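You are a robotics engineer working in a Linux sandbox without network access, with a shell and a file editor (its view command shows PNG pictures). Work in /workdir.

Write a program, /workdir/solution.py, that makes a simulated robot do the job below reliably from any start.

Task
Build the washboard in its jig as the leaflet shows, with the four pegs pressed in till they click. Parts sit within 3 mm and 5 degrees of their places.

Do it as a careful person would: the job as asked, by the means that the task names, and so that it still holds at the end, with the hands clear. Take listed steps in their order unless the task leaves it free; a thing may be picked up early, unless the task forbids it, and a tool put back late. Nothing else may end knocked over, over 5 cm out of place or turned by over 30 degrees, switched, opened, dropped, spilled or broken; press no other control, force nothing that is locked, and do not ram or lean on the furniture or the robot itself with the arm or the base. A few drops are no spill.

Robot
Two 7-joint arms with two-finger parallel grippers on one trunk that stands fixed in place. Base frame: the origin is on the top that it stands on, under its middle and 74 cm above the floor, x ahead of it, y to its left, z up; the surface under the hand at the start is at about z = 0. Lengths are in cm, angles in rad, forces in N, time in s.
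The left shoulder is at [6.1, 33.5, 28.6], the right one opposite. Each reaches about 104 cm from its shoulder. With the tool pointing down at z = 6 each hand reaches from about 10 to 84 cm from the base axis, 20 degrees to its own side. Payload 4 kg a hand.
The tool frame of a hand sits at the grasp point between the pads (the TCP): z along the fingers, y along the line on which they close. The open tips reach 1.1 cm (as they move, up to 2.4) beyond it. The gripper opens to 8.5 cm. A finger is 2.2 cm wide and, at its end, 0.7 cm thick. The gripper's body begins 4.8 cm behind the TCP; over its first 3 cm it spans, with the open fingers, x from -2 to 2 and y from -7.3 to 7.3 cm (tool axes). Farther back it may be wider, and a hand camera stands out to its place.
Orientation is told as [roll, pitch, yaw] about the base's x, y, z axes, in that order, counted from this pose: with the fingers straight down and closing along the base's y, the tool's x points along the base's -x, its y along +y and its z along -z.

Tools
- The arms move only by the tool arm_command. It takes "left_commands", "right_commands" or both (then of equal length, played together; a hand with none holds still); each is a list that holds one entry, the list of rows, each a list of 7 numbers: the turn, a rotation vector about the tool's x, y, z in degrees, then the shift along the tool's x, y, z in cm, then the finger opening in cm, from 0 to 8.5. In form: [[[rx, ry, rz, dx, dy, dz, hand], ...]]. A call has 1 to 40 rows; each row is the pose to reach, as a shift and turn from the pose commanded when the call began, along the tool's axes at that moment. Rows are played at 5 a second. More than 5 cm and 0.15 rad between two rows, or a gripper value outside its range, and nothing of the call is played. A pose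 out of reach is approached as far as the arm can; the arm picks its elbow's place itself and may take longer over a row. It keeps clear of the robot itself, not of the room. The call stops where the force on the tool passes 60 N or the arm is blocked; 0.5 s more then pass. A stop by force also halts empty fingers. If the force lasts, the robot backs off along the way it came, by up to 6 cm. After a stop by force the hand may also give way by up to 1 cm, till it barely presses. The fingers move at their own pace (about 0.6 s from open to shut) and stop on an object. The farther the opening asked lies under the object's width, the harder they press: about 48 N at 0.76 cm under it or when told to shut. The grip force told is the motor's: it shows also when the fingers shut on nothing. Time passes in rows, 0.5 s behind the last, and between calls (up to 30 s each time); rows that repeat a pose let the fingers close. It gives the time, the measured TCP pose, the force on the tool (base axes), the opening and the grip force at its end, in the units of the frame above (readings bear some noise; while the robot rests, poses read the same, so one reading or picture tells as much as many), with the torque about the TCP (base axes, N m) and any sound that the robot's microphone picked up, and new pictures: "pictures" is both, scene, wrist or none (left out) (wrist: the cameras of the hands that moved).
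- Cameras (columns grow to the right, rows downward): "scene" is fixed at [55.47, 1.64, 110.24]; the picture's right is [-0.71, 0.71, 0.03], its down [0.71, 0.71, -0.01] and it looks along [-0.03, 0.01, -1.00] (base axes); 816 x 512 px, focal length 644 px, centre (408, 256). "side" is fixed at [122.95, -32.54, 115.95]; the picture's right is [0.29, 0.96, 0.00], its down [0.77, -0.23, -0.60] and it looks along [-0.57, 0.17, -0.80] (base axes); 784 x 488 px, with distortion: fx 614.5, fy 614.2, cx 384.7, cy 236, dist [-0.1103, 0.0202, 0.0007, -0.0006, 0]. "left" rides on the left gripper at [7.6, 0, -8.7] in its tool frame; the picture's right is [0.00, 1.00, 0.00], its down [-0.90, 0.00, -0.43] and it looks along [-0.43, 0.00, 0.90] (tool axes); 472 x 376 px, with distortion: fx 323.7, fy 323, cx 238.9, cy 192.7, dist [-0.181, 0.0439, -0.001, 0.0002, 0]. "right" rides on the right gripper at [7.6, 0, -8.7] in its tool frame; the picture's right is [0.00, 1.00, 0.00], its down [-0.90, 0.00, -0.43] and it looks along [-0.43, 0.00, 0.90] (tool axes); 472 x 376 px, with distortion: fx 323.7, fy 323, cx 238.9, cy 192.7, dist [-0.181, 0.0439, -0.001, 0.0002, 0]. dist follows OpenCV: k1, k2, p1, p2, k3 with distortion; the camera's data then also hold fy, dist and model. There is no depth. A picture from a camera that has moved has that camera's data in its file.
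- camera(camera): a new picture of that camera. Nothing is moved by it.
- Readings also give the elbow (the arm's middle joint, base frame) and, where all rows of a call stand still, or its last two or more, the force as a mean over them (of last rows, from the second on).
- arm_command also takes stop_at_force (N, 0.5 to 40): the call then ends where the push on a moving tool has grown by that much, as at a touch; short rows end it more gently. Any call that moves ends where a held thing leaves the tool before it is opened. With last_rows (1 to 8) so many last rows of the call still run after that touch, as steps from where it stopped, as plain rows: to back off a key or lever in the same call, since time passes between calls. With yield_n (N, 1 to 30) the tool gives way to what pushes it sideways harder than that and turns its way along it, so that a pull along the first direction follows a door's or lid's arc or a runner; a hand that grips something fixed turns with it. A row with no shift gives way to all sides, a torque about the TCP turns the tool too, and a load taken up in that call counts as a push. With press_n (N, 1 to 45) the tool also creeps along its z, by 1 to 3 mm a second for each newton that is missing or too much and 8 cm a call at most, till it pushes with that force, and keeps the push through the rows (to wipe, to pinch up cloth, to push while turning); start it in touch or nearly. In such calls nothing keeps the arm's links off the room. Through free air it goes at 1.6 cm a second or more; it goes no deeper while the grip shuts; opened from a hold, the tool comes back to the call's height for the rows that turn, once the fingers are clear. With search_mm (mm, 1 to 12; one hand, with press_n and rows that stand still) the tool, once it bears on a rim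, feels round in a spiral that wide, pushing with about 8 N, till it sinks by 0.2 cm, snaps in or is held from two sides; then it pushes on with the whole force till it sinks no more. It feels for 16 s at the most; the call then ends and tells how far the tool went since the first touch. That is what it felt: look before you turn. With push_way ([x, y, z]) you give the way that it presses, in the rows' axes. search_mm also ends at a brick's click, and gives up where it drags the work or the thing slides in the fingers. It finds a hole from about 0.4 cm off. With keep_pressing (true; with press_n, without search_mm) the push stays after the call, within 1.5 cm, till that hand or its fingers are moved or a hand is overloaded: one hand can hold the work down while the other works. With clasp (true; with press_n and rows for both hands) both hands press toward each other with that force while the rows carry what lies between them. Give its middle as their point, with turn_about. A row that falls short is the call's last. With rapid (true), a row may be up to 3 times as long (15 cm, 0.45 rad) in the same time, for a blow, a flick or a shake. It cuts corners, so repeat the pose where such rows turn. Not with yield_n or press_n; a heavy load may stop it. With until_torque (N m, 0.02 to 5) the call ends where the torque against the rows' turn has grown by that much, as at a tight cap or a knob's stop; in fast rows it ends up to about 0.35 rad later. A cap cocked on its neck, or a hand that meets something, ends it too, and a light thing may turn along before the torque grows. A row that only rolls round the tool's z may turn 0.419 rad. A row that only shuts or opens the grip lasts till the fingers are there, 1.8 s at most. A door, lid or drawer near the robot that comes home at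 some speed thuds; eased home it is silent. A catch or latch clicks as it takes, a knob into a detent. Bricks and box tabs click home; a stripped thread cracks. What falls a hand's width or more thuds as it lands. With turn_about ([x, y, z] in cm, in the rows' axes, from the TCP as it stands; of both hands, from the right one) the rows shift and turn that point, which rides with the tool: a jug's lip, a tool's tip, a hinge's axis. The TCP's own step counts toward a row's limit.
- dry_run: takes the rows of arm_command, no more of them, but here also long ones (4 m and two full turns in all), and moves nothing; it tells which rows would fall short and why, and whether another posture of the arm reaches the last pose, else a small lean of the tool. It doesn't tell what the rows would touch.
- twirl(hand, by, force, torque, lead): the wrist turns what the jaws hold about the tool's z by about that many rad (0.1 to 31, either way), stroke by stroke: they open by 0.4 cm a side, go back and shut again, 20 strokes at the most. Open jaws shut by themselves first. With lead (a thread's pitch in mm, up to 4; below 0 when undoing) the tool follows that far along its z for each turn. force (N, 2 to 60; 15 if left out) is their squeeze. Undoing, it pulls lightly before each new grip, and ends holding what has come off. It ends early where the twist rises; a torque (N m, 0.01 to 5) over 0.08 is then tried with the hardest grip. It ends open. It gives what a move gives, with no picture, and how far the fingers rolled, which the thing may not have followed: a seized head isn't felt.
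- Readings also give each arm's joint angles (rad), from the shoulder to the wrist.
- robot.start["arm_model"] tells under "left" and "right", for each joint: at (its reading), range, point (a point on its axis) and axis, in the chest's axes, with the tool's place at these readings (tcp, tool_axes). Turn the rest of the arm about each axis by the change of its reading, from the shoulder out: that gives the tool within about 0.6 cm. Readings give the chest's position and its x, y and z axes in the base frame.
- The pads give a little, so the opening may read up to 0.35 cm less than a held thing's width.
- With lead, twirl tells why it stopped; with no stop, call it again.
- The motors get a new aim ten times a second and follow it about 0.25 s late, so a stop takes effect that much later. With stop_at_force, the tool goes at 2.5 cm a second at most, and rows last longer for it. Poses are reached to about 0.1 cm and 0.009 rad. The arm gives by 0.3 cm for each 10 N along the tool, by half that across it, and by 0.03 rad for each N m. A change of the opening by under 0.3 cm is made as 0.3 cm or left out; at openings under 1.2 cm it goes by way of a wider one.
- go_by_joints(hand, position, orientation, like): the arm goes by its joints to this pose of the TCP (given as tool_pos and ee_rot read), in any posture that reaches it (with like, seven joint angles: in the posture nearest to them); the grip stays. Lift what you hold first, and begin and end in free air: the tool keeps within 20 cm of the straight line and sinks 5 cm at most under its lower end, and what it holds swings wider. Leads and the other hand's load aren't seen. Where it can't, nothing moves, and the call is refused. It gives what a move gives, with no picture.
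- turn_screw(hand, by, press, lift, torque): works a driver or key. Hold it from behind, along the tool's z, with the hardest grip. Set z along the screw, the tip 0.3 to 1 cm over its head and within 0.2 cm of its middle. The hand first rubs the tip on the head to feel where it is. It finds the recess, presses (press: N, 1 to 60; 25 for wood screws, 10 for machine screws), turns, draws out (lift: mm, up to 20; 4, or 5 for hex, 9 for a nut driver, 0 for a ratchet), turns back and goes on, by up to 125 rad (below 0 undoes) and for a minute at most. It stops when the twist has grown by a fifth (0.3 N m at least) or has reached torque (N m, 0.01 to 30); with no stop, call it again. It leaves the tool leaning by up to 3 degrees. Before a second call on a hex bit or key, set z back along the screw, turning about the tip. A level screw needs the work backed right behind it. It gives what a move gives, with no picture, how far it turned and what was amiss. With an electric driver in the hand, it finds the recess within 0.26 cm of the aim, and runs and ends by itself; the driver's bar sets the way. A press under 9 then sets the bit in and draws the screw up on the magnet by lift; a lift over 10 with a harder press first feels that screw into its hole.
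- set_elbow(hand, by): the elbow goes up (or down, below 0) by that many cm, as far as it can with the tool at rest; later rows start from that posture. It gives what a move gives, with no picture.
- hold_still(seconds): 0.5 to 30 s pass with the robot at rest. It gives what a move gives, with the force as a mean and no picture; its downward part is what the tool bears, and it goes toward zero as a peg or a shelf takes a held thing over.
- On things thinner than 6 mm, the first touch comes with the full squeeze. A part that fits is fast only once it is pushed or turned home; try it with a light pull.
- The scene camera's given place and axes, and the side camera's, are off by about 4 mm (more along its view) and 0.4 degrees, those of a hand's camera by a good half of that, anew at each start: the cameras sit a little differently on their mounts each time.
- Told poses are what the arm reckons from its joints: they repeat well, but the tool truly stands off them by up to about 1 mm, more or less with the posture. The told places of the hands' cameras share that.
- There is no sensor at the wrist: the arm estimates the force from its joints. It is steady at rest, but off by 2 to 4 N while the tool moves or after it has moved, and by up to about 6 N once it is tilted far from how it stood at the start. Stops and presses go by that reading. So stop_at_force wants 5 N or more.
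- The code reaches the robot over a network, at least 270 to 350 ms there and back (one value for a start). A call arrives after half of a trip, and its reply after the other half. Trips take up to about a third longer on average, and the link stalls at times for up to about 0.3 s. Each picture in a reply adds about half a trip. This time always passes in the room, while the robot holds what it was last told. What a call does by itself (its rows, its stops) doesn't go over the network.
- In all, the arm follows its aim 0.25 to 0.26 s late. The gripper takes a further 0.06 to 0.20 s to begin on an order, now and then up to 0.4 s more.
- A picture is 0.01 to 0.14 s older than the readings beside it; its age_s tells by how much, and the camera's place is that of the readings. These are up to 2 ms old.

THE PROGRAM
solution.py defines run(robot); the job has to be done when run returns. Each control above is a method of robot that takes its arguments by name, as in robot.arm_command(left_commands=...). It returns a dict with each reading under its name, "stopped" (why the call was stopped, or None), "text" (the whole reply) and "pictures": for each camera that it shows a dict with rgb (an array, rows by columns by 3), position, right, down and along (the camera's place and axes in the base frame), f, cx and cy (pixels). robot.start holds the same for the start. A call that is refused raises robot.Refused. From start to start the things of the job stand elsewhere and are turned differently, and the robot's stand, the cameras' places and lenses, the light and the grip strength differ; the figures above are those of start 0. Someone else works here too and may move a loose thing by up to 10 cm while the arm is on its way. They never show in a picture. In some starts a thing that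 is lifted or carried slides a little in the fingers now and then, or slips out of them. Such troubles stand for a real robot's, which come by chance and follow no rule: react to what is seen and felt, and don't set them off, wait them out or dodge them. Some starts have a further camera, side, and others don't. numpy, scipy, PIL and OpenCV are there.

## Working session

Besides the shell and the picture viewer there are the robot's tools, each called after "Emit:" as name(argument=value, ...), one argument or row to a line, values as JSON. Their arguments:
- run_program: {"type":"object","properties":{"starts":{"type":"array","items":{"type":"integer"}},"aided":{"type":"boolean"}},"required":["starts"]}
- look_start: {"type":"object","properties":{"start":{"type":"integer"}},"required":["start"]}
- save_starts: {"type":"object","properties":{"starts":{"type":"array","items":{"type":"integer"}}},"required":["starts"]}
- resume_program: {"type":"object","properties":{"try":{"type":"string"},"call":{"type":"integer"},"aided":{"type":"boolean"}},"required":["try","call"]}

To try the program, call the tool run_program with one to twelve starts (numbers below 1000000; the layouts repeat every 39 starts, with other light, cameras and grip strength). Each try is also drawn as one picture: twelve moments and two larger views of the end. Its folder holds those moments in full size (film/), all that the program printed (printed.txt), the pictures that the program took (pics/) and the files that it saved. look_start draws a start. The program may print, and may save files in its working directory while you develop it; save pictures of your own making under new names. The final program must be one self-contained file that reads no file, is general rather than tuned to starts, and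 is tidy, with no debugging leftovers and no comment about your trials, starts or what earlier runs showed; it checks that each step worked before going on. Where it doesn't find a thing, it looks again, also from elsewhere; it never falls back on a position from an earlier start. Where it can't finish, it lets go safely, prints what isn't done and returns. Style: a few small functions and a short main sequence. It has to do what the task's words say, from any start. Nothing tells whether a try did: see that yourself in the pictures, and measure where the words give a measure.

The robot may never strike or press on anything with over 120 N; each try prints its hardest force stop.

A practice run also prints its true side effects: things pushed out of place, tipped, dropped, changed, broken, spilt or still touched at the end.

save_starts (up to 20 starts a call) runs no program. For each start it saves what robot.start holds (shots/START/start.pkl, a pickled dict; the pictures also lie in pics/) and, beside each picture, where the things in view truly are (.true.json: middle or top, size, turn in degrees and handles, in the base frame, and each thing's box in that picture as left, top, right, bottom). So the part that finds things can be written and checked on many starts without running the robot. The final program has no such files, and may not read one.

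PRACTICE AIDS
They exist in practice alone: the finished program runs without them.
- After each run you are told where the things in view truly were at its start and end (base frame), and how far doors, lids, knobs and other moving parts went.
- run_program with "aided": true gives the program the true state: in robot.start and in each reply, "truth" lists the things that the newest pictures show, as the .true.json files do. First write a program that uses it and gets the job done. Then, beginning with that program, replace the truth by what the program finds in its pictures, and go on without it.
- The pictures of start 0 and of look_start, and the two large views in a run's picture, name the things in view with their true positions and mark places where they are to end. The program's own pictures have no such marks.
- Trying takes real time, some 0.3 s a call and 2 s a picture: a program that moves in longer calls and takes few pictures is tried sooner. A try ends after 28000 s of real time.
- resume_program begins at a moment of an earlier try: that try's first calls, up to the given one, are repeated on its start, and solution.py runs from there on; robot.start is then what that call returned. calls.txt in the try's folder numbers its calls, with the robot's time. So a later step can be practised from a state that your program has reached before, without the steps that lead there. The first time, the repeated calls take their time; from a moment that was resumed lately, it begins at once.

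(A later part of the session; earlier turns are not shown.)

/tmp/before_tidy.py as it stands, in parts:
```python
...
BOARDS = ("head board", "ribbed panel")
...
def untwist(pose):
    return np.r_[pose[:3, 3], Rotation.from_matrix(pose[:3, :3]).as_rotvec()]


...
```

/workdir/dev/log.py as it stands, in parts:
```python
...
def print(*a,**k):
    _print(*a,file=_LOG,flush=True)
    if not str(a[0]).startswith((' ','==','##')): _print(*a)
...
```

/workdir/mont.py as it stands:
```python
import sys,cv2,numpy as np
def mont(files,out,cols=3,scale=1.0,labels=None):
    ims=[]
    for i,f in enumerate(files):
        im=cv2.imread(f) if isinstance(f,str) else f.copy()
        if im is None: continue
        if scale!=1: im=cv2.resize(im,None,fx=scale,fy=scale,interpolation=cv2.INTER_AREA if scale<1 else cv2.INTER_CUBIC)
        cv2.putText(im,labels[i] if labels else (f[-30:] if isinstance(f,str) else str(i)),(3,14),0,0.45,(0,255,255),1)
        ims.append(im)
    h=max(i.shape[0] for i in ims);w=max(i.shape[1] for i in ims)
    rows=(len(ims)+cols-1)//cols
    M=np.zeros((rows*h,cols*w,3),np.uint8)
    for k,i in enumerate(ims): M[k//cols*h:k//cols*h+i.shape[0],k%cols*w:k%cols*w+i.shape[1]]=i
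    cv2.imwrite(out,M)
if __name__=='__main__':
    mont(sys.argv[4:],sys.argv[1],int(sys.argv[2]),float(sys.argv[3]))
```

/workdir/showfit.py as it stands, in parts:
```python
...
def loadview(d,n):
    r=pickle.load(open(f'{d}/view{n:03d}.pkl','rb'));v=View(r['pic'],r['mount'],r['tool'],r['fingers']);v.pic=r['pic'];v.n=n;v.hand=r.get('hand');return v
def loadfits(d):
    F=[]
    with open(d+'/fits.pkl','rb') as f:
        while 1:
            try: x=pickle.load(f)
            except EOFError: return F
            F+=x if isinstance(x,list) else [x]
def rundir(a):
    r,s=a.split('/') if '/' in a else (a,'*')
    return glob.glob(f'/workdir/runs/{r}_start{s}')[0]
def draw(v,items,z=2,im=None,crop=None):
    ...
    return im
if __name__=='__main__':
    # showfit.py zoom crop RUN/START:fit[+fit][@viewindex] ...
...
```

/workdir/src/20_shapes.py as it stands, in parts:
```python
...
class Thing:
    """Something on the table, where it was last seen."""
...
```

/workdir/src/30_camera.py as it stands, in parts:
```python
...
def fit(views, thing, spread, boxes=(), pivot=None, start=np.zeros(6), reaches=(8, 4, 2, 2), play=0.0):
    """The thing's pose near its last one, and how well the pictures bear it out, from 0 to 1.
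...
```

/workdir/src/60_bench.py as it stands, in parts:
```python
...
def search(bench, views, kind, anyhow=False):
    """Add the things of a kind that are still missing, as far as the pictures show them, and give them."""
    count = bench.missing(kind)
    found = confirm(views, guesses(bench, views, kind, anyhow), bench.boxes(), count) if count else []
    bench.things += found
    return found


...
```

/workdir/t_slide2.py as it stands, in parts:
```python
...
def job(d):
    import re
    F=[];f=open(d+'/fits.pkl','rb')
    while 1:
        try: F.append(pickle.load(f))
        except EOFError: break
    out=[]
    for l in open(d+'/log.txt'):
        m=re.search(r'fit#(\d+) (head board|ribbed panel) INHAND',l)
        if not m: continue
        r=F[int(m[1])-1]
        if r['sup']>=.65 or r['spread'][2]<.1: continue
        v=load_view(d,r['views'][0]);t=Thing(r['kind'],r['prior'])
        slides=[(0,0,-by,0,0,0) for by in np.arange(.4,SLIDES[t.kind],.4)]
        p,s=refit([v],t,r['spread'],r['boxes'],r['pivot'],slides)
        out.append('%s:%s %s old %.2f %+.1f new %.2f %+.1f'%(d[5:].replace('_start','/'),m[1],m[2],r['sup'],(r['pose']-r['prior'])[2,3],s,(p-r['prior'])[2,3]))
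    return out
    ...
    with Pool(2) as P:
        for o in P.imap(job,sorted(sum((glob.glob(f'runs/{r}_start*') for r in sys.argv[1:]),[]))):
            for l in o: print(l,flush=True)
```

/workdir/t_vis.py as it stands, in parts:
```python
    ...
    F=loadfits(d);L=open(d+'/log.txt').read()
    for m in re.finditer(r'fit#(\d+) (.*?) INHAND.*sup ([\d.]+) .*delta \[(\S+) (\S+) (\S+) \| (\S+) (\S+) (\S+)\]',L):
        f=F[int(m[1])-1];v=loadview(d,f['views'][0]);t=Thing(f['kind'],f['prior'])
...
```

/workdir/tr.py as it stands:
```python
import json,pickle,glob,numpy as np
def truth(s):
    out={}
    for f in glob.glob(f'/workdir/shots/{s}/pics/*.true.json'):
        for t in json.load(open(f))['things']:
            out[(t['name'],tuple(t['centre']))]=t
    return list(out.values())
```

View /workdir/v/a.png

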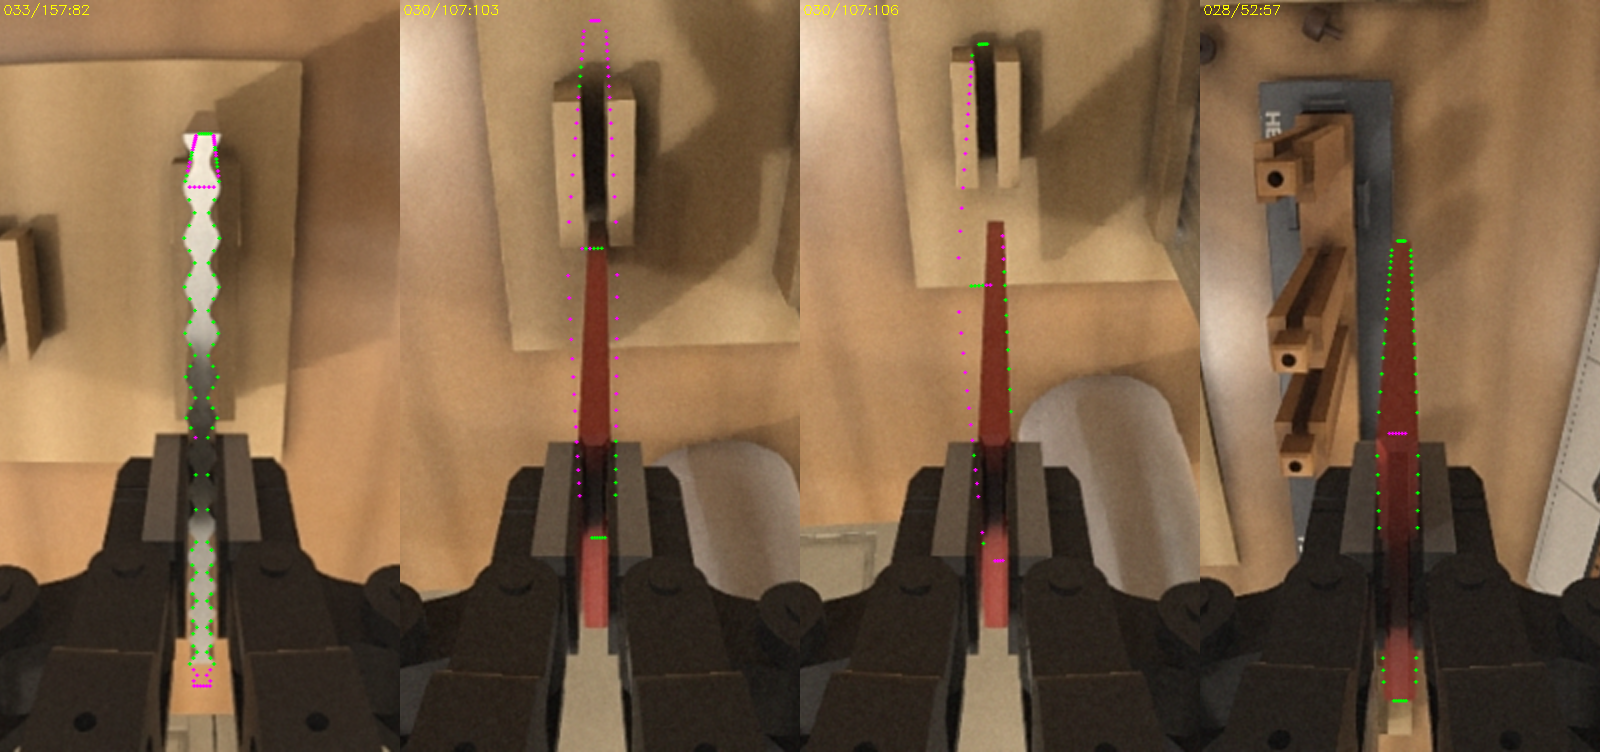

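```bash
cd /workdir && cat > t_slide4.py <<'E'
"""support along x,y,z of every logged in-hand fit (at its logged result)"""
from showfit import *
import offline,re,collections
from multiprocessing import Pool
_al=offline.align;LAST=[0]
def al(*a,**k):
    r=_al(*a,**k);LAST[0]=r[1];return r
offline.align=al
def job(d):
    F=loadfits(d);out=[]
    for l in open(d+'/log.txt'):
        m=re.search(r'fit#(\d+) (.*?) INHAND',l)
        if not m: continue
        f=F[int(m[1])-1]
        if f['spread'][2]<.1: continue
        v=loadview(d,f['views'][0]);t=Thing(f['kind'],f['pose'])
        fit([v],t,np.divide(f['spread'],3),f['boxes'],f['pivot'],reaches=(2,2))
        out.append((f['kind'],d[5:].replace('_start','/')+':'+m[1],f['sup'],*LAST[0][:3]))
    return out
if __name__=='__main__':
    with Pool(2) as P: R=sum(P.map(job,sorted(sum((glob.glob(f'runs/{r}_start*') for r in sys.argv[1:]),[]))),[])
    for k in ('leg','rail',*BOARDS,'peg'):
        A=np.array([r[2:] for r in R if r[0]==k]);print(k,len(A),'pct 1,5,25,50: old',np.percentile(A[:,0],[1,5,25,50]),'y',np.percentile(A[:,2],[1,5,25,50]))
        print('   ',' '.join('%s(%.2f y%.2f)'%(r[1],r[2],r[4]) for r in R if r[0]==k and r[4]<.5 and r[4]<r[2])[:900])
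E
OMP_NUM_THREADS=1 python3 t_slide4.py 030 031 033
```

```text
leg 361 pct 1,5,25,50: old [0.41 0.56 0.71 0.88] y [0.8  0.89 0.95 0.98]
    
rail 781 pct 1,5,25,50: old [0.45 0.54 0.69 0.8 ] y [0.67 0.73 0.81 0.87]
    
head board 197 pct 1,5,25,50: old [0.33 0.7  0.84 0.97] y [0.34 0.41 0.7  0.93]
    030/107:78(0.89 y0.46) 030/107:80(0.93 y0.48) 030/107:83(0.88 y0.41) 030/107:84(0.97 y0.48) 030/107:85(0.97 y0.47) 030/107:86(0.99 y0.45) 030/107:89(0.98 y0.34) 030/107:90(0.99 y0.34) 030/107:91(0.99 y0.35) 030/107:92(0.77 y0.45) 030/107:93(0.99 y0.45) 030/107:94(0.81 y0.47) 030/107:95(0.97 y0.48) 030/107:96(0.73 y0.47) 030/107:97(0.99 y0.42) 030/107:98(0.71 y0.37) 030/107:99(0.81 y0.36) 030/107:100(0.81 y0.45) 030/107:101(0.92 y0.39) 030/107:102(0.84 y0.42) 030/107:104(0.42 y0.37) 030/107:124(0.71 y0.49) 030/107:125(0.70 y0.47)
ribbed panel 173 pct 1,5,25,50: old [0.69 0.8  0.91 0.95] y [0.75 0.8  0.9  0.93]
    033/157:82(0.43 y0.38)
peg 891 pct 1,5,25,50: old [0.3  0.58 0.78 0.93] y [0.22 0.45 0.77 0.91]
    030/100:145(0.71 y0.49) 030/101:115(0.24 y0.11) 030/101:116(0.55 y0.25) 030/101:117(0.67 y0.40) 030/102:112(0.32 y0.30) 030/102:133(0.55 y0.44) 030/104:135(0.51 y0.46) 030/104:148(0.80 y0.49) 030/105:144(0.82 y0.43) 030/106:115(0.37 y0.33) 030/106:120(0.61 y0.40) 030/107:232(0.39 y0.35) 030/107:237(0.61 y0.48) 030/107:245(0.65 y0.37) 030/108:132(0.40 y0.11) 030/99:124(0.81 y0.45) 030/99:149(0.37 y0.16) 031/110:173(0.59 y0.42) 031/111:123(0.77 y0.10) 031/111:124(0.47 y0.13) 031/111:125(0.26 y0.13) 031/114:191(0.56 y0.45) 031/114:199(0.84 y0.47) 031/114:219(0.76 y0.43) 031/116:124(0.48 y0.27) 031/116:125(0.78 y0.50) 031/116:126(0.74 y0.48) 031/116:129(0.62 y0.43) 031/117:128(0.55 y0.35) 031/122:115(0.64 y0.49) 031/130:99(0.65 y0.41) 031/130:126(0.23 y0.09) 031/130:127(0.26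 y0.24) 031/130:128(0.32 y0.26) 031/130:129(0.27 y0.21) 031/130:144(0.58 y0.34) 031/130:176(0.58 y0.42) 031/130:197(0.7
```

```bash
cd /workdir && cat > t_slide5.py <<'E'
from showfit import *
import offline
_al=offline.align;LAST=[0]
def al(*a,**k):
    r=_al(*a,**k);LAST[0]=r[1];return r
offline.align=al
ims=[];L=[]
for a in sys.argv[1:]:
    r,k=a.split(':');d=rundir(r);f=loadfits(d)[int(k)-1];v=loadview(d,f['views'][0]);t=Thing(f['kind'],f['prior'])
    print(a,'hold',untwist(inv(v.tool)@t.pose)[:3])
    res=[(*fit([v],t,f['spread'],f['boxes'],f['pivot'],np.array([x,0,-z,0,0,0.])),LAST[0][:3],(x,z)) for x in(-1,-.5,0,.5,1) for z in np.arange(0,5,.4)]
    res.sort(key=lambda r:-r[2].mean())
    for q,u,s,st in res[:4]: print('    %.2f'%u,s,untwist(inv(f['pivot'])@q@inv(t.pose)@f['pivot']),np.round(st,1))
    ims.append(draw(v,[(t,res[0][0],f['boxes'])],2)[:,272:672]);L.append(a)
mont(ims,'/workdir/v/a.png',4,1,L)
E
OMP_NUM_THREADS=1 python3 t_slide5.py 030/107:89 030/107:102 030/107:103 030/107:106; sed -n 570,590p runs/030_start107/log.txt | cut -c1-200
```

```text
030/107:89 hold [2.71 0.05 5.22]
    0.92 [0.98 0.59 0.92] [-1.29  0.   -1.37 -0.   -0.01 -0.01] [-1.   1.6]
    0.88 [0.96 0.62 0.88] [-1.31 -0.03 -1.36 -0.02 -0.01 -0.01] [-1.   4.8]
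    0.93 [0.97 0.54 0.93] [-1.16 -0.04 -1.45 -0.02 -0.03 -0.01] [0. 4.]
    0.92 [0.92 0.45 0.99] [ 0.37 -0.01 -0.23  0.   -0.03 -0.  ] [1.  0.8]
030/107:102 hold [3.01 0.06 4.98]
    0.93 [0.93 0.57 0.96] [ 0.52  0.   -0.71  0.02  0.02 -0.  ] [1.  1.2]
    0.95 [0.95 0.42 0.99] [-0.06  0.03 -0.04  0.01  0.01 -0.  ] [0. 0.]
    0.90 [0.9  0.52 0.92] [ 0.26  0.   -0.19  0.   -0.01 -0.  ] [1.  0.4]
    0.88 [0.88 0.46 0.99] [ 0.27  0.01 -0.19  0.   -0.01  0.  ] [0.5 0.4]
030/107:103 hold [2.97 0.06 4.98]
    0.89 [0.89 0.39 0.89] [ 0.25 -0.01 -0.26 -0.01  0.11  0.  ] [1.  0.4]
    0.61 [0.61 0.73 0.78] [-1.73  0.03 -3.3   0.01  0.15  0.  ] [-1.   3.6]
    0.60 [0.6  0.73 0.78] [-1.73  0.03 -3.3   0.01  0.15  0.  ] [-0.5  4.4]
    0.60 [0.6  0.75 0.74] [-1.65  0.05 -3.46  0.01  0.27  0.01] [0.5 4.8]
030/107:106 hold [2.92 0.01 5.16]
    0.90 [0.9  0.46 0.93] [-0.33  0.05 -4.36 -0.02  0.01  0.01] [0.  4.8]
    0.80 [0.8  0.48 0.86] [-0.33  0.05 -4.37 -0.02  0.01  0.01] [0.  4.4]
    0.80 [0.8  0.46 0.86] [-0.33  0.05 -4.37 -0.02  0.01  0.01] [-0.5  4. ]
    0.98 [0.98 0.14 0.99] [-1.86  0.06 -0.82 -0.02 -0.06 -0.  ] [-1.   3.2]
    fit#102 head board INHAND  views [136] sup 0.84 -> [23.71 22.73 7.80 | 1.5 1.8 132.3] delta [0.02 0.00 0.02 | -0.0 -0.3 -0.0]
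    LOWER head board to 0.00 False heights [0.51]
  t831 r n4 [22.82 23.89 15.50 | lean 10.6 12.0 yaw 131.1] err[0.04 0.05 0.00|0.0 -0.0 0.1] F[-0.2, 0.3, -1.1] T[-0.01, -0.02, -0.06] gap 0.59/35 q3=0.0 q7=-1.8  
  t832 r n3 [22.71 23.88 15.50 | lean 10.4 11.9 yaw 131.4] err[0.01 0.03 0.03|-0.0 -0.2 -0.2] F[-0.7, 0.3, 0.3] T[-0.05, 0.06, 0.07] gap 0.59/34 q3=0.0 q7=-1.8  
  t833 r n3 [22.74 23.91 15.53 | lean 10.4 11.9 yaw 131.3] err[-0.02 0.00 0.01|-0.0 -0.2 -0.1] F[-0.4, 0.9, 0.8] T[-0.27, -0.06, 0.05] gap 0.59/34 q3=0.0 q7=-1.8  
  t835 r n3 [22.76 23.87 15.53 | lean 10.0 12.1 yaw 131.3] err[-0.00 0.00 0.00|-0.4 0.1 -0.0] F[-1.4, 0.1, 0.5] T[0.12, -0.16, -0.22] gap 0.59/35 q3=0.0 q7=-1.8  
  t836 r n3 [22.79 23.93 15.51 | lean 10.2 12.0 yaw 131.3] err[0.02 -0.01 0.02|-0.2 -0.1 -0.1] F[-0.5, -1.0, 0.3] T[0.3, 0.03, 0.02] gap 0.59/34 q3=0.0 q7=-1.8  
  t838 r n3 [22.76 23.89 15.51 | lean 10.2 11.9 yaw 131.1] err[0.03 0.01 0.01|-0.1 0.1 0.1] F[-1.9, 0.1, -0.1] T[0.02, -0.11, 0.01] gap 0.59/35 q3=0.0 q7=-1.8  
  t839 r n3 [22.75 23.93 15.51 | lean 10.2 12.0 yaw 131.1] err[0.02 0.01 0.02|-0.2 -0.0 0.1] F[-0.6, -0.1, 0.5] T[-0.09, -0.13, -0.04] gap 0.59/34 q3=0.0 q7=-1.8  
    settled miss [-0.02 -0.01 -0.02 -0.02 -0.01 -0.02] feet [23.37 22.42  3.47 23.37 22.42  3.47]
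  t841 r n28 [22.81 23.97 15.48 | lean 10.2 12.0 yaw 131.1] err[-0.69 0.03 -2.59|-0.2 -0.0 0.1] F[-0.3, -0.6, 1.2] T[0.0, 0.09, -0.11] gap 0.59/35 q3=0.0 q7=-1.8 {'stop_at_force': 8} stopped in row 7 
    fit#103 head board INHAND  views [137] sup 0.33 -> [23.68 22.72 9.80 | 0.7 2.1 132.3] delta [0.02 -0.02 -0.11 | -0.3 0.2 -0.0]
    LOWER head board to 0.00 False heights [2.5]
  t843 r n2 [22.80 23.95 16.22 | lean 10.2 11.9 yaw 131.1] err[-0.00 0.02 -0.04|0.1 0.0 -0.0] F[0.7, -0.7, -1.5] T[0.13, 0.08, 0.01] gap 0.59/34 q3=0.0 q7=-1.8  
    fit#104 head board INHAND  views [138] sup 0.42 -> [23.63 22.76 10.49 | -1.2 2.5 132.5] delta [0.19 0.01 -0.11 | -0.3 1.5 0.2]
  t845 r n4 [22.97 23.62 18.00 | lean 11.2 13.1 yaw 131.1] err[-0.01 0.02 -0.02|0.1 0.2 -0.1] F[-0.8, -0.4, -0.4] T[0.09, -0.15, -0.04] gap 0.59/34 q3=0.0 q7=-1.8  
    fit#105 head board INHAND  views [139] sup 0.39 -> [23.82 22.53 12.30 | -0.8 1.6 132.6] delta [-0.03 -0.03 0.02 | -0.8 0.9 0.2]
  t847 r n2 [22.95 23.63 19.99 | lean 11.2 13.1 yaw 131.1] err[-0.02 0.02 0.00|0.1 0.1 -0.1] F[-0.5, -1.5, 0.9] T[0.21, 0.06, -0.07] gap 0.59/34 q3=0.0 q7=-1.8  
    fit#106 head board INHAND  views [140] sup 0.23 -> [23.74 22.48 14.26 | -0.7 2.5 132.3] delta [-0.02 -0.02 0.01 | -0.1 1.1 -0.1]
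  t849 r n2 [22.93 23.61 21.96 | lean 11.2 13.1 yaw 131.1] err[-0.00 0.04 0.03|0.0 0.1 -0.0] F[-1.4, -0.1, 0.7] T[0.0, -0.29, 0.02] gap 0.59/34 q3=0.0 q7=-1.9  
    fit#107 head board INHAND  views [141] sup 0.26 -> [23.86 22.32 16.34 | 2.2 1.2 132.6] delta [-0.39 -0.03 0.19 | -0.1 -1.4 0.1]
```

View /workdir/v/a.png

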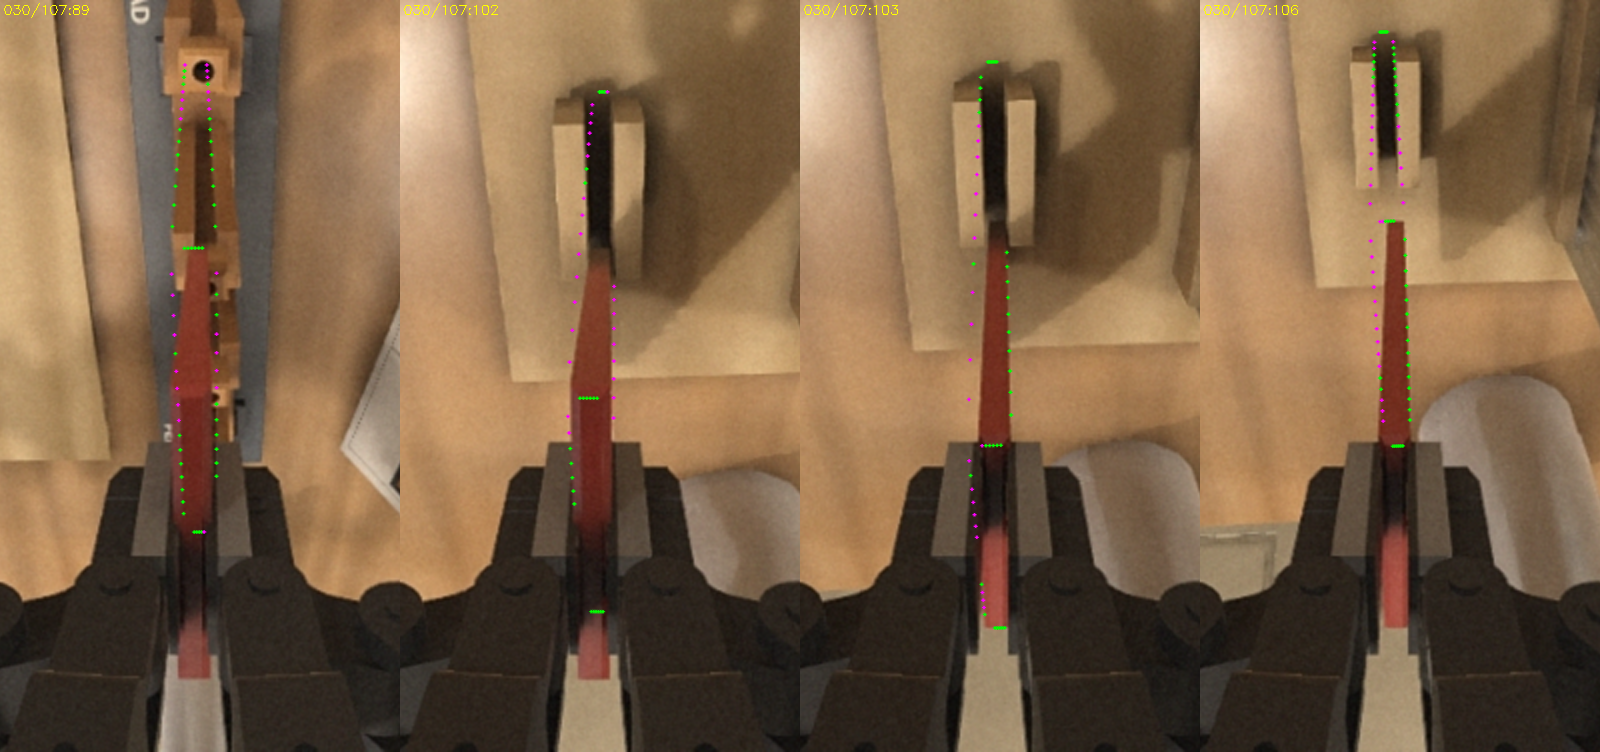

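```bash
cd /workdir; wc -l src/*; cat src/60_bench.py
```

```text
  149 src/10_geometry.py
  198 src/20_shapes.py
  188 src/30_camera.py
  245 src/40_arm.py
  235 src/50_find.py
  270 src/60_bench.py
  450 src/70_work.py
   41 src/80_pegs.py
  131 src/90_main.py
 1907 total
# ---------------------------------------------------------------- the bench

COUNTS = {"leg": 2, "rail": 4, "peg": 4}           # of all other kinds there is one
TRAYS = {"rail tray": "rail", "panel tray": "ribbed panel", "leg tray": "leg"}   # and what is on its side toward -x
LOOKOUTS = ((42, 36, 40, -1.57, 0), (66, 28, 36, np.pi, 0.45), (62, 10, 36, np.pi, 0.3), (46, 8, 38, 1.4, 0),
            (30, 20, 40, np.pi, 0))                # x, y, z, yaw and tilt of the left tool; the right one mirrors them
IN_HAND = np.array([0.4, 0.06, 0.4, 0.01, 0.05, 0.01])   # how far a load may move, along and about the tool's axes
SLIDES = {"leg": 2.0, "rail": 5.0, "peg": 0.5, **dict.fromkeys(BOARDS, 3.8)}   # how far it may slide and still be held
WALL = box((-38, 0, 50), (10, 100, 50))            # the table ends at a wall; in the frame of the rail tray
BORNE_OUT = 0.4                                    # the least support of a measurement


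def bears_out(pose, support, before):
    """Whether to believe a measurement; less will do if it shows no change."""
    return support > BORNE_OUT or (support > 0.7 * BORNE_OUT and distance(pose, before) < 0.12)


class Bench:
    """The arms and all that is known of the things on the table."""

    def __init__(self, robot):
        self.robot = robot
        self.arms = [Arm(robot, "left"), Arm(robot, "right")]
        self.bases = [box((*place[:2], 15), (5.5, 5.5, 15)) for place in (0 * UP, *(arm.shoulder for arm in self.arms))]
        self.things = []
        self.leads = {}      # by kind: places to look near
        self.refuted = []    # things that turned out not to be there
        self.hints = []      # things as they would be if they had slipped into their seat
        self.tried = []      # tool poses at which a part was looked at or gripped: next time, others are better

    def all(self, kind, built=None):
        return [thing for thing in self.things if thing.kind == kind and built in (None, thing.built)]

    def missing(self, kind):
        return COUNTS.get(kind, 1) - len(self.all(kind))

    def forget(self, thing):
        self.things.remove(thing)
        self.leads[thing.kind] = [thing.pose[:3, 3], *self.leads.get(thing.kind, [])[-1:]]

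    def boxes(self, *but):
        """The boxes of all things on the table but these, which may also be given by their kind."""
        but = [*but, *(arm.load for arm in self.arms)]
        return [one for thing in self.things if thing not in but and thing.kind not in but for one in thing.boxes()]

    def wall(self):
        return [one for tray in self.all("rail tray") for one in placed(tray.pose, [WALL])]

    def solids(self, arm, *but):
        """What the arm has to keep clear of; the other one is at rest by then, unless it holds something."""
        other, = (one for one in self.arms if one is not arm)
        upper_arm = box(other.shoulder + (2, 0, 18), (7, 5, 26))
        hand = [box(self.lookout(other, 0)[:3, 3] + 20 * UP, (8, 6, 22))]
        if other.load:
            hand = [box(ball[:3], [0.9 * ball[3]] * 3) for ball in hand_balls(other.gap)[1]]
            hand = placed(other.pose, hand + other.load_boxes())
        return [TABLE, *self.wall(), upper_arm, *hand, *self.boxes(*but)]

    def free(self, arm, poses):
        """At which of the poses the arm and its load are well clear of everything."""
        return arm.clearance(poses, max(arm.gap, arm.opening), self.solids(arm), box_points(arm.load_boxes())) > 1.2

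    @staticmethod
    def lookout(arm, number, aside=0.0):
        """A pose high over the table; the first is where the arm rests."""
        x, y, z, yaw, tilt = LOOKOUTS[number]
        side = np.sign(arm.shoulder[1])
        return level(x - 4 * aside, side * (y + 6 * aside), z, side * (yaw + 0.4 * aside)) @ DOWN @ turn(y=tilt)

    def wake(self):
        """Raise both arms and bring them to rest in the posture that all later moves start from."""
        for arm in self.arms:
            calibrate(arm, [], [])
            arm.rise_to(38)
        for arm in self.arms:
            arm.go_by_joints(self.lookout(arm, 0))

    def rest(self, arm):
        if distance(arm.aim, self.lookout(arm, 0)) > 1:
            arm.travel(self.lookout(arm, 0), self.solids(arm))

    def travel(self, arm, pose):
        """Take the arm to the pose clear of everything, with the other arm out of the way."""
        for other in self.arms:
            if other is not arm and not other.load:
                self.rest(other)
        if not arm.way_to(pose, self.solids(arm)):
            self.rest(arm)
        arm.travel(pose, self.solids(arm))

    def views_from(self, arm, poses, opening=OPEN):
        """Pictures from the poses, or from higher up where something is near; some may be out of reach."""
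        views, arm.opening = [], 0 if arm.load else opening
        for pose in poses:
            tries = np.array([arm.raised(pose, by) for by in (0, 3, 6, 10)])
            free = self.free(arm, tries)
            if free.any() and arm.way_to(tries[free][0], self.solids(arm)):
                self.travel(arm, tries[free][0])
                views.append(arm.look())
        return views

    def look_over(self, arm, pose, height):
        """Two pictures from above a tool pose, one from each side."""
        across = pose[:3, 1] * [1, 1, 0] / norm(pose[:2, 1])
        sides = [arm.raised(frame(side * across) @ pose, height) for side in (-4, 4)]
        return self.views_from(arm, sorted(sides, key=lambda side: distance(side, arm.aim)), 6.5)

    def look_closely(self, arms, point, nearest, *but, facing=None):
        """Three pictures of a point, side by side, from where a hand has the best view of it past all things but these.

        facing is the direction from which it is seen best, if that is not from above.
        """
        around, boxes, options = point + np.r_[np.eye(3), -np.eye(2, 3)], self.boxes(*but), []
        for arm in arms:
            arm.opening = 0 if arm.load else OPEN
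            for way, tilt, farther in product(AROUND[::2], (0, 0.45 if facing is None else -0.4), (0, 5, 11)):
                middle = arm.looking_at(point, way @ DOWN @ turn(y=tilt), nearest + farther)
                poses = np.array([middle @ shift(y=y) for y in (-5, 0, 5)])
                room = arm.posture(poses)[3].min()
                if room > 0 and self.free(arm, poses).all():
                    hid = np.mean([hidden(eye, around, boxes) for eye in (poses @ arm.camera)[:, :3, 3]])
                    slant = tilt / 3 if facing is None else 2 * facing @ (middle @ arm.camera)[:3, 2]
                    effort = distance(arm.aim, middle) / 200 + angle_between(arm.aim, middle) / 30
                    effort += arm.across(poses).max()
                    again = sum(distance(middle, pose) < 6 and angle_between(middle, pose) < 0.8 for pose in self.tried)
                    options.append((hid + farther / 30 + slant + effort + 0.15 * again - min(room, 0.4), arm, poses))
        if not options:
            return []
        _, arm, poses = min(options, key=lambda option: option[0])
        self.tried.append(poses[1])
        return self.views_from(arm, poses)

    def measure(self, views, thing, spread=None, pivot=None):
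        """Correct the pose of a thing that has hardly moved; True if the pictures bear it out."""
        pose, support = refit(views, thing, thing.spread if spread is None else spread, self.boxes(thing), pivot)
        if thing.kind == "peg":
            plum = [view.in_tint(*PEG_TINT) for view in views]
            support = max(support, stands_out(plum, Thing("peg", pose), self.boxes(thing)))
        seen = bears_out(pose, support, thing.pose)
        if seen:
            thing.pose = pose
        return seen

    def measure_load(self, arm, freedom=1.0):
        """Correct how the load sits in the hand, unless it is hidden; False if the picture does not bear it out."""
        view = arm.look(at_load=True)
        arm.load.pose = view.tool @ arm.hold
        shown, whole = (len(sighting(view, arm.load, arm.load.pose, boxes)[1]) for boxes in (self.boxes(), []))
        if shown < whole / 2:
            return True
        pivot = level(*apply(view.tool, (0, 0, 1.8)), heading(view.tool @ turn(z=np.pi / 2)) - np.pi / 2)
        spread = IN_HAND * freedom * [0.2 if arm.load.kind == "peg" else 1, 1, 1, 1, 1, 1]
        far = SLIDES[arm.load.kind] * spread[2] / IN_HAND[2]
        slides = [(0, 0, -by, 0, 0, 0) for by in np.arange(0.4, far, 0.4)]
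        pose, support = refit([view], arm.load, spread, self.boxes(), pivot, slides)
        seen = bears_out(pose, support, arm.load.pose)
        if seen:
            arm.load.pose, arm.hold = pose, inv(view.tool) @ pose
        return seen


# ---------------------------------------------------------------- taking stock


def guesses(bench, views, kind, anyhow):
    """Where things of a kind may be, as confirm() takes them; anyhow, if they may have fallen."""
    def rated(pose, fallen, score, odds):
        thing = Thing(kind, pose, fallen)
        doubts = sum(not apart(thing, other) for other in bench.refuted if other.kind == kind)
        score *= all(apart(thing, other) for other in bench.all(kind))
        score *= all(beyond(pose[:3, 3], *one) > 0 for one in wall)
        return score * odds * 0.7 ** doubts * credit(thing, boxes, 1.3), thing, score

    boxes, wall = bench.boxes(), bench.wall()
    looks = [(LAID_OUT[kind], False, bench.boxes(*TRAYS))] if kind in LAID_OUT else []
    looks += [(look, True, bench.boxes("jig", *TRAYS)) for look in FALLEN.get(kind, []) if anyhow]
    found = [rated(hint.pose, True, 2.2, 1.0) for hint in bench.hints if hint.kind == kind != "peg"]
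    for look, fallen, masks in looks:
        regions = [(place, (25, 25) if fallen else (12, 12), 1.0) for place in bench.leads.get(kind, [])]
        regions += [] if kind in TRAYS else [(*WHOLE_TABLE, 0.6)]
        found += surest([rated(pose, fallen, score / look.least, odds) for middle, half, odds in regions
                         for pose, score in scan(views, look, middle, half, masks + bench.bases, 12)],
                        5 + 3 * bench.missing(kind))
    if kind == "peg" and bench.hints[0].kind == "peg":
        found += [rated(pose, True, score / PEG_ON_TOP.least, 0.8)
                  for pose, score in scan(views, PEG_ON_TOP, bench.all("jig")[0].pose[:3, 3], (18, 18), [], 6)]
    return found


def search(bench, views, kind, anyhow=False):
    """Add the things of a kind that are still missing, as far as the pictures show them, and give them."""
    count = bench.missing(kind)
    found = confirm(views, guesses(bench, views, kind, anyhow), bench.boxes(), count) if count else []
    bench.things += found
    return found


def face(thing, side, point):
    """Of the two poses of a thing that look alike from above, give it the one that has the point on this side."""
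    if apply(inv(thing.pose), point) @ side < 0:
        thing.pose = thing.pose @ turn(z=np.pi)


def search_tray(bench, views, kind):
    """Look for a tray under the parts that were laid out on it."""
    parts = [part.pose[:3, 3] for part in bench.all(TRAYS[kind], False) if not part.fallen]
    if parts:
        bench.leads.setdefault(kind, [np.median(parts, axis=0)])
    for tray in search(bench, views, kind):
        face(tray, (-1, 0, 0), bench.leads[kind][0])
        if kind == "rail tray":
            bench.leads["peg"] = [tray.pose[:3, 3]]
            bench.refuted += [Thing("peg", tray.pose @ shift(-3.2, y, 1.5)) for y in 2 * HOLDERS]    # the dark sockets


def still_stands(bench, views, part):
    """False if pictures from afar and from near show that a built part is not in its place."""
    def gone(pictures):
        return 0 < refit(pictures, part, part.spread, bench.boxes(part))[1] < 0.35

    return not (gone(views) and gone(bench.look_closely(bench.arms, part.pose[:3, 3], 34, part)))


def recheck(bench, views):
    """Follow the jig with what is built in it, and forget the parts that are not where they were."""
    for jig in bench.all("jig"):
        before = jig.pose
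        if not bench.measure(views, jig):
            bench.forget(jig)
            if not search(bench, views, "jig"):
                bench.things.append(jig)
        for thing in bench.things:
            if thing.built:
                thing.pose = bench.all("jig")[0].pose @ inv(before) @ thing.pose
    bench.things = [thing for thing in bench.things if thing.built or thing.kind != "peg"]
    for thing in bench.things[:]:
        if thing.built:
            if thing.kind in ("leg", "rail") and not still_stands(bench, views, thing):
                bench.forget(thing)
        elif not bench.measure(views, thing) and thing.kind in FALLEN:
            bench.forget(thing)


def survey(bench):
    """Look the table over, again from other places if need be, till all that is needed has been found."""
    kinds = ["leg", "jig", "head board", "leaflet", "rail", "ribbed panel"]
    kinds += ["peg"] * (len(bench.all("leg", True)) == 2)
    first = not bench.things
    for aside in (0, 1, -0.5):
        seen = {arm: bench.views_from(arm, [bench.lookout(arm, k, aside) for k in range(len(LOOKOUTS))])
                for arm in bench.arms}
        views = sum(seen.values(), [])
        recheck(bench, views)
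        for kind in kinds:
            for lead in bench.leads.get(kind, [])[:1] if bench.missing(kind) and not first else []:
                views += bench.look_closely(bench.arms, lead * [1, 1, 0] + 5 * aside * UP, 46)
            if first and kind == "ribbed panel":
                bench.leads[kind] = [board.pose[:3, 3] for board in bench.all("head board")]
            search(bench, views, kind, anyhow=not first or aside != 0)
            if first and kind in ("leg", "rail"):
                for arm in bench.arms:
                    calibrate(arm, seen[arm], [*bench.all("leg"), *bench.all("rail"), *bench.all("jig")])
        for kind in TRAYS:
            search_tray(bench, views, kind)
        for leaflet, jig in product(bench.all("leaflet"), bench.all("jig")):
            face(leaflet, (0, -1, 0), jig.pose[:3, 3])
        if not any(map(bench.missing, kinds)):
            break
```

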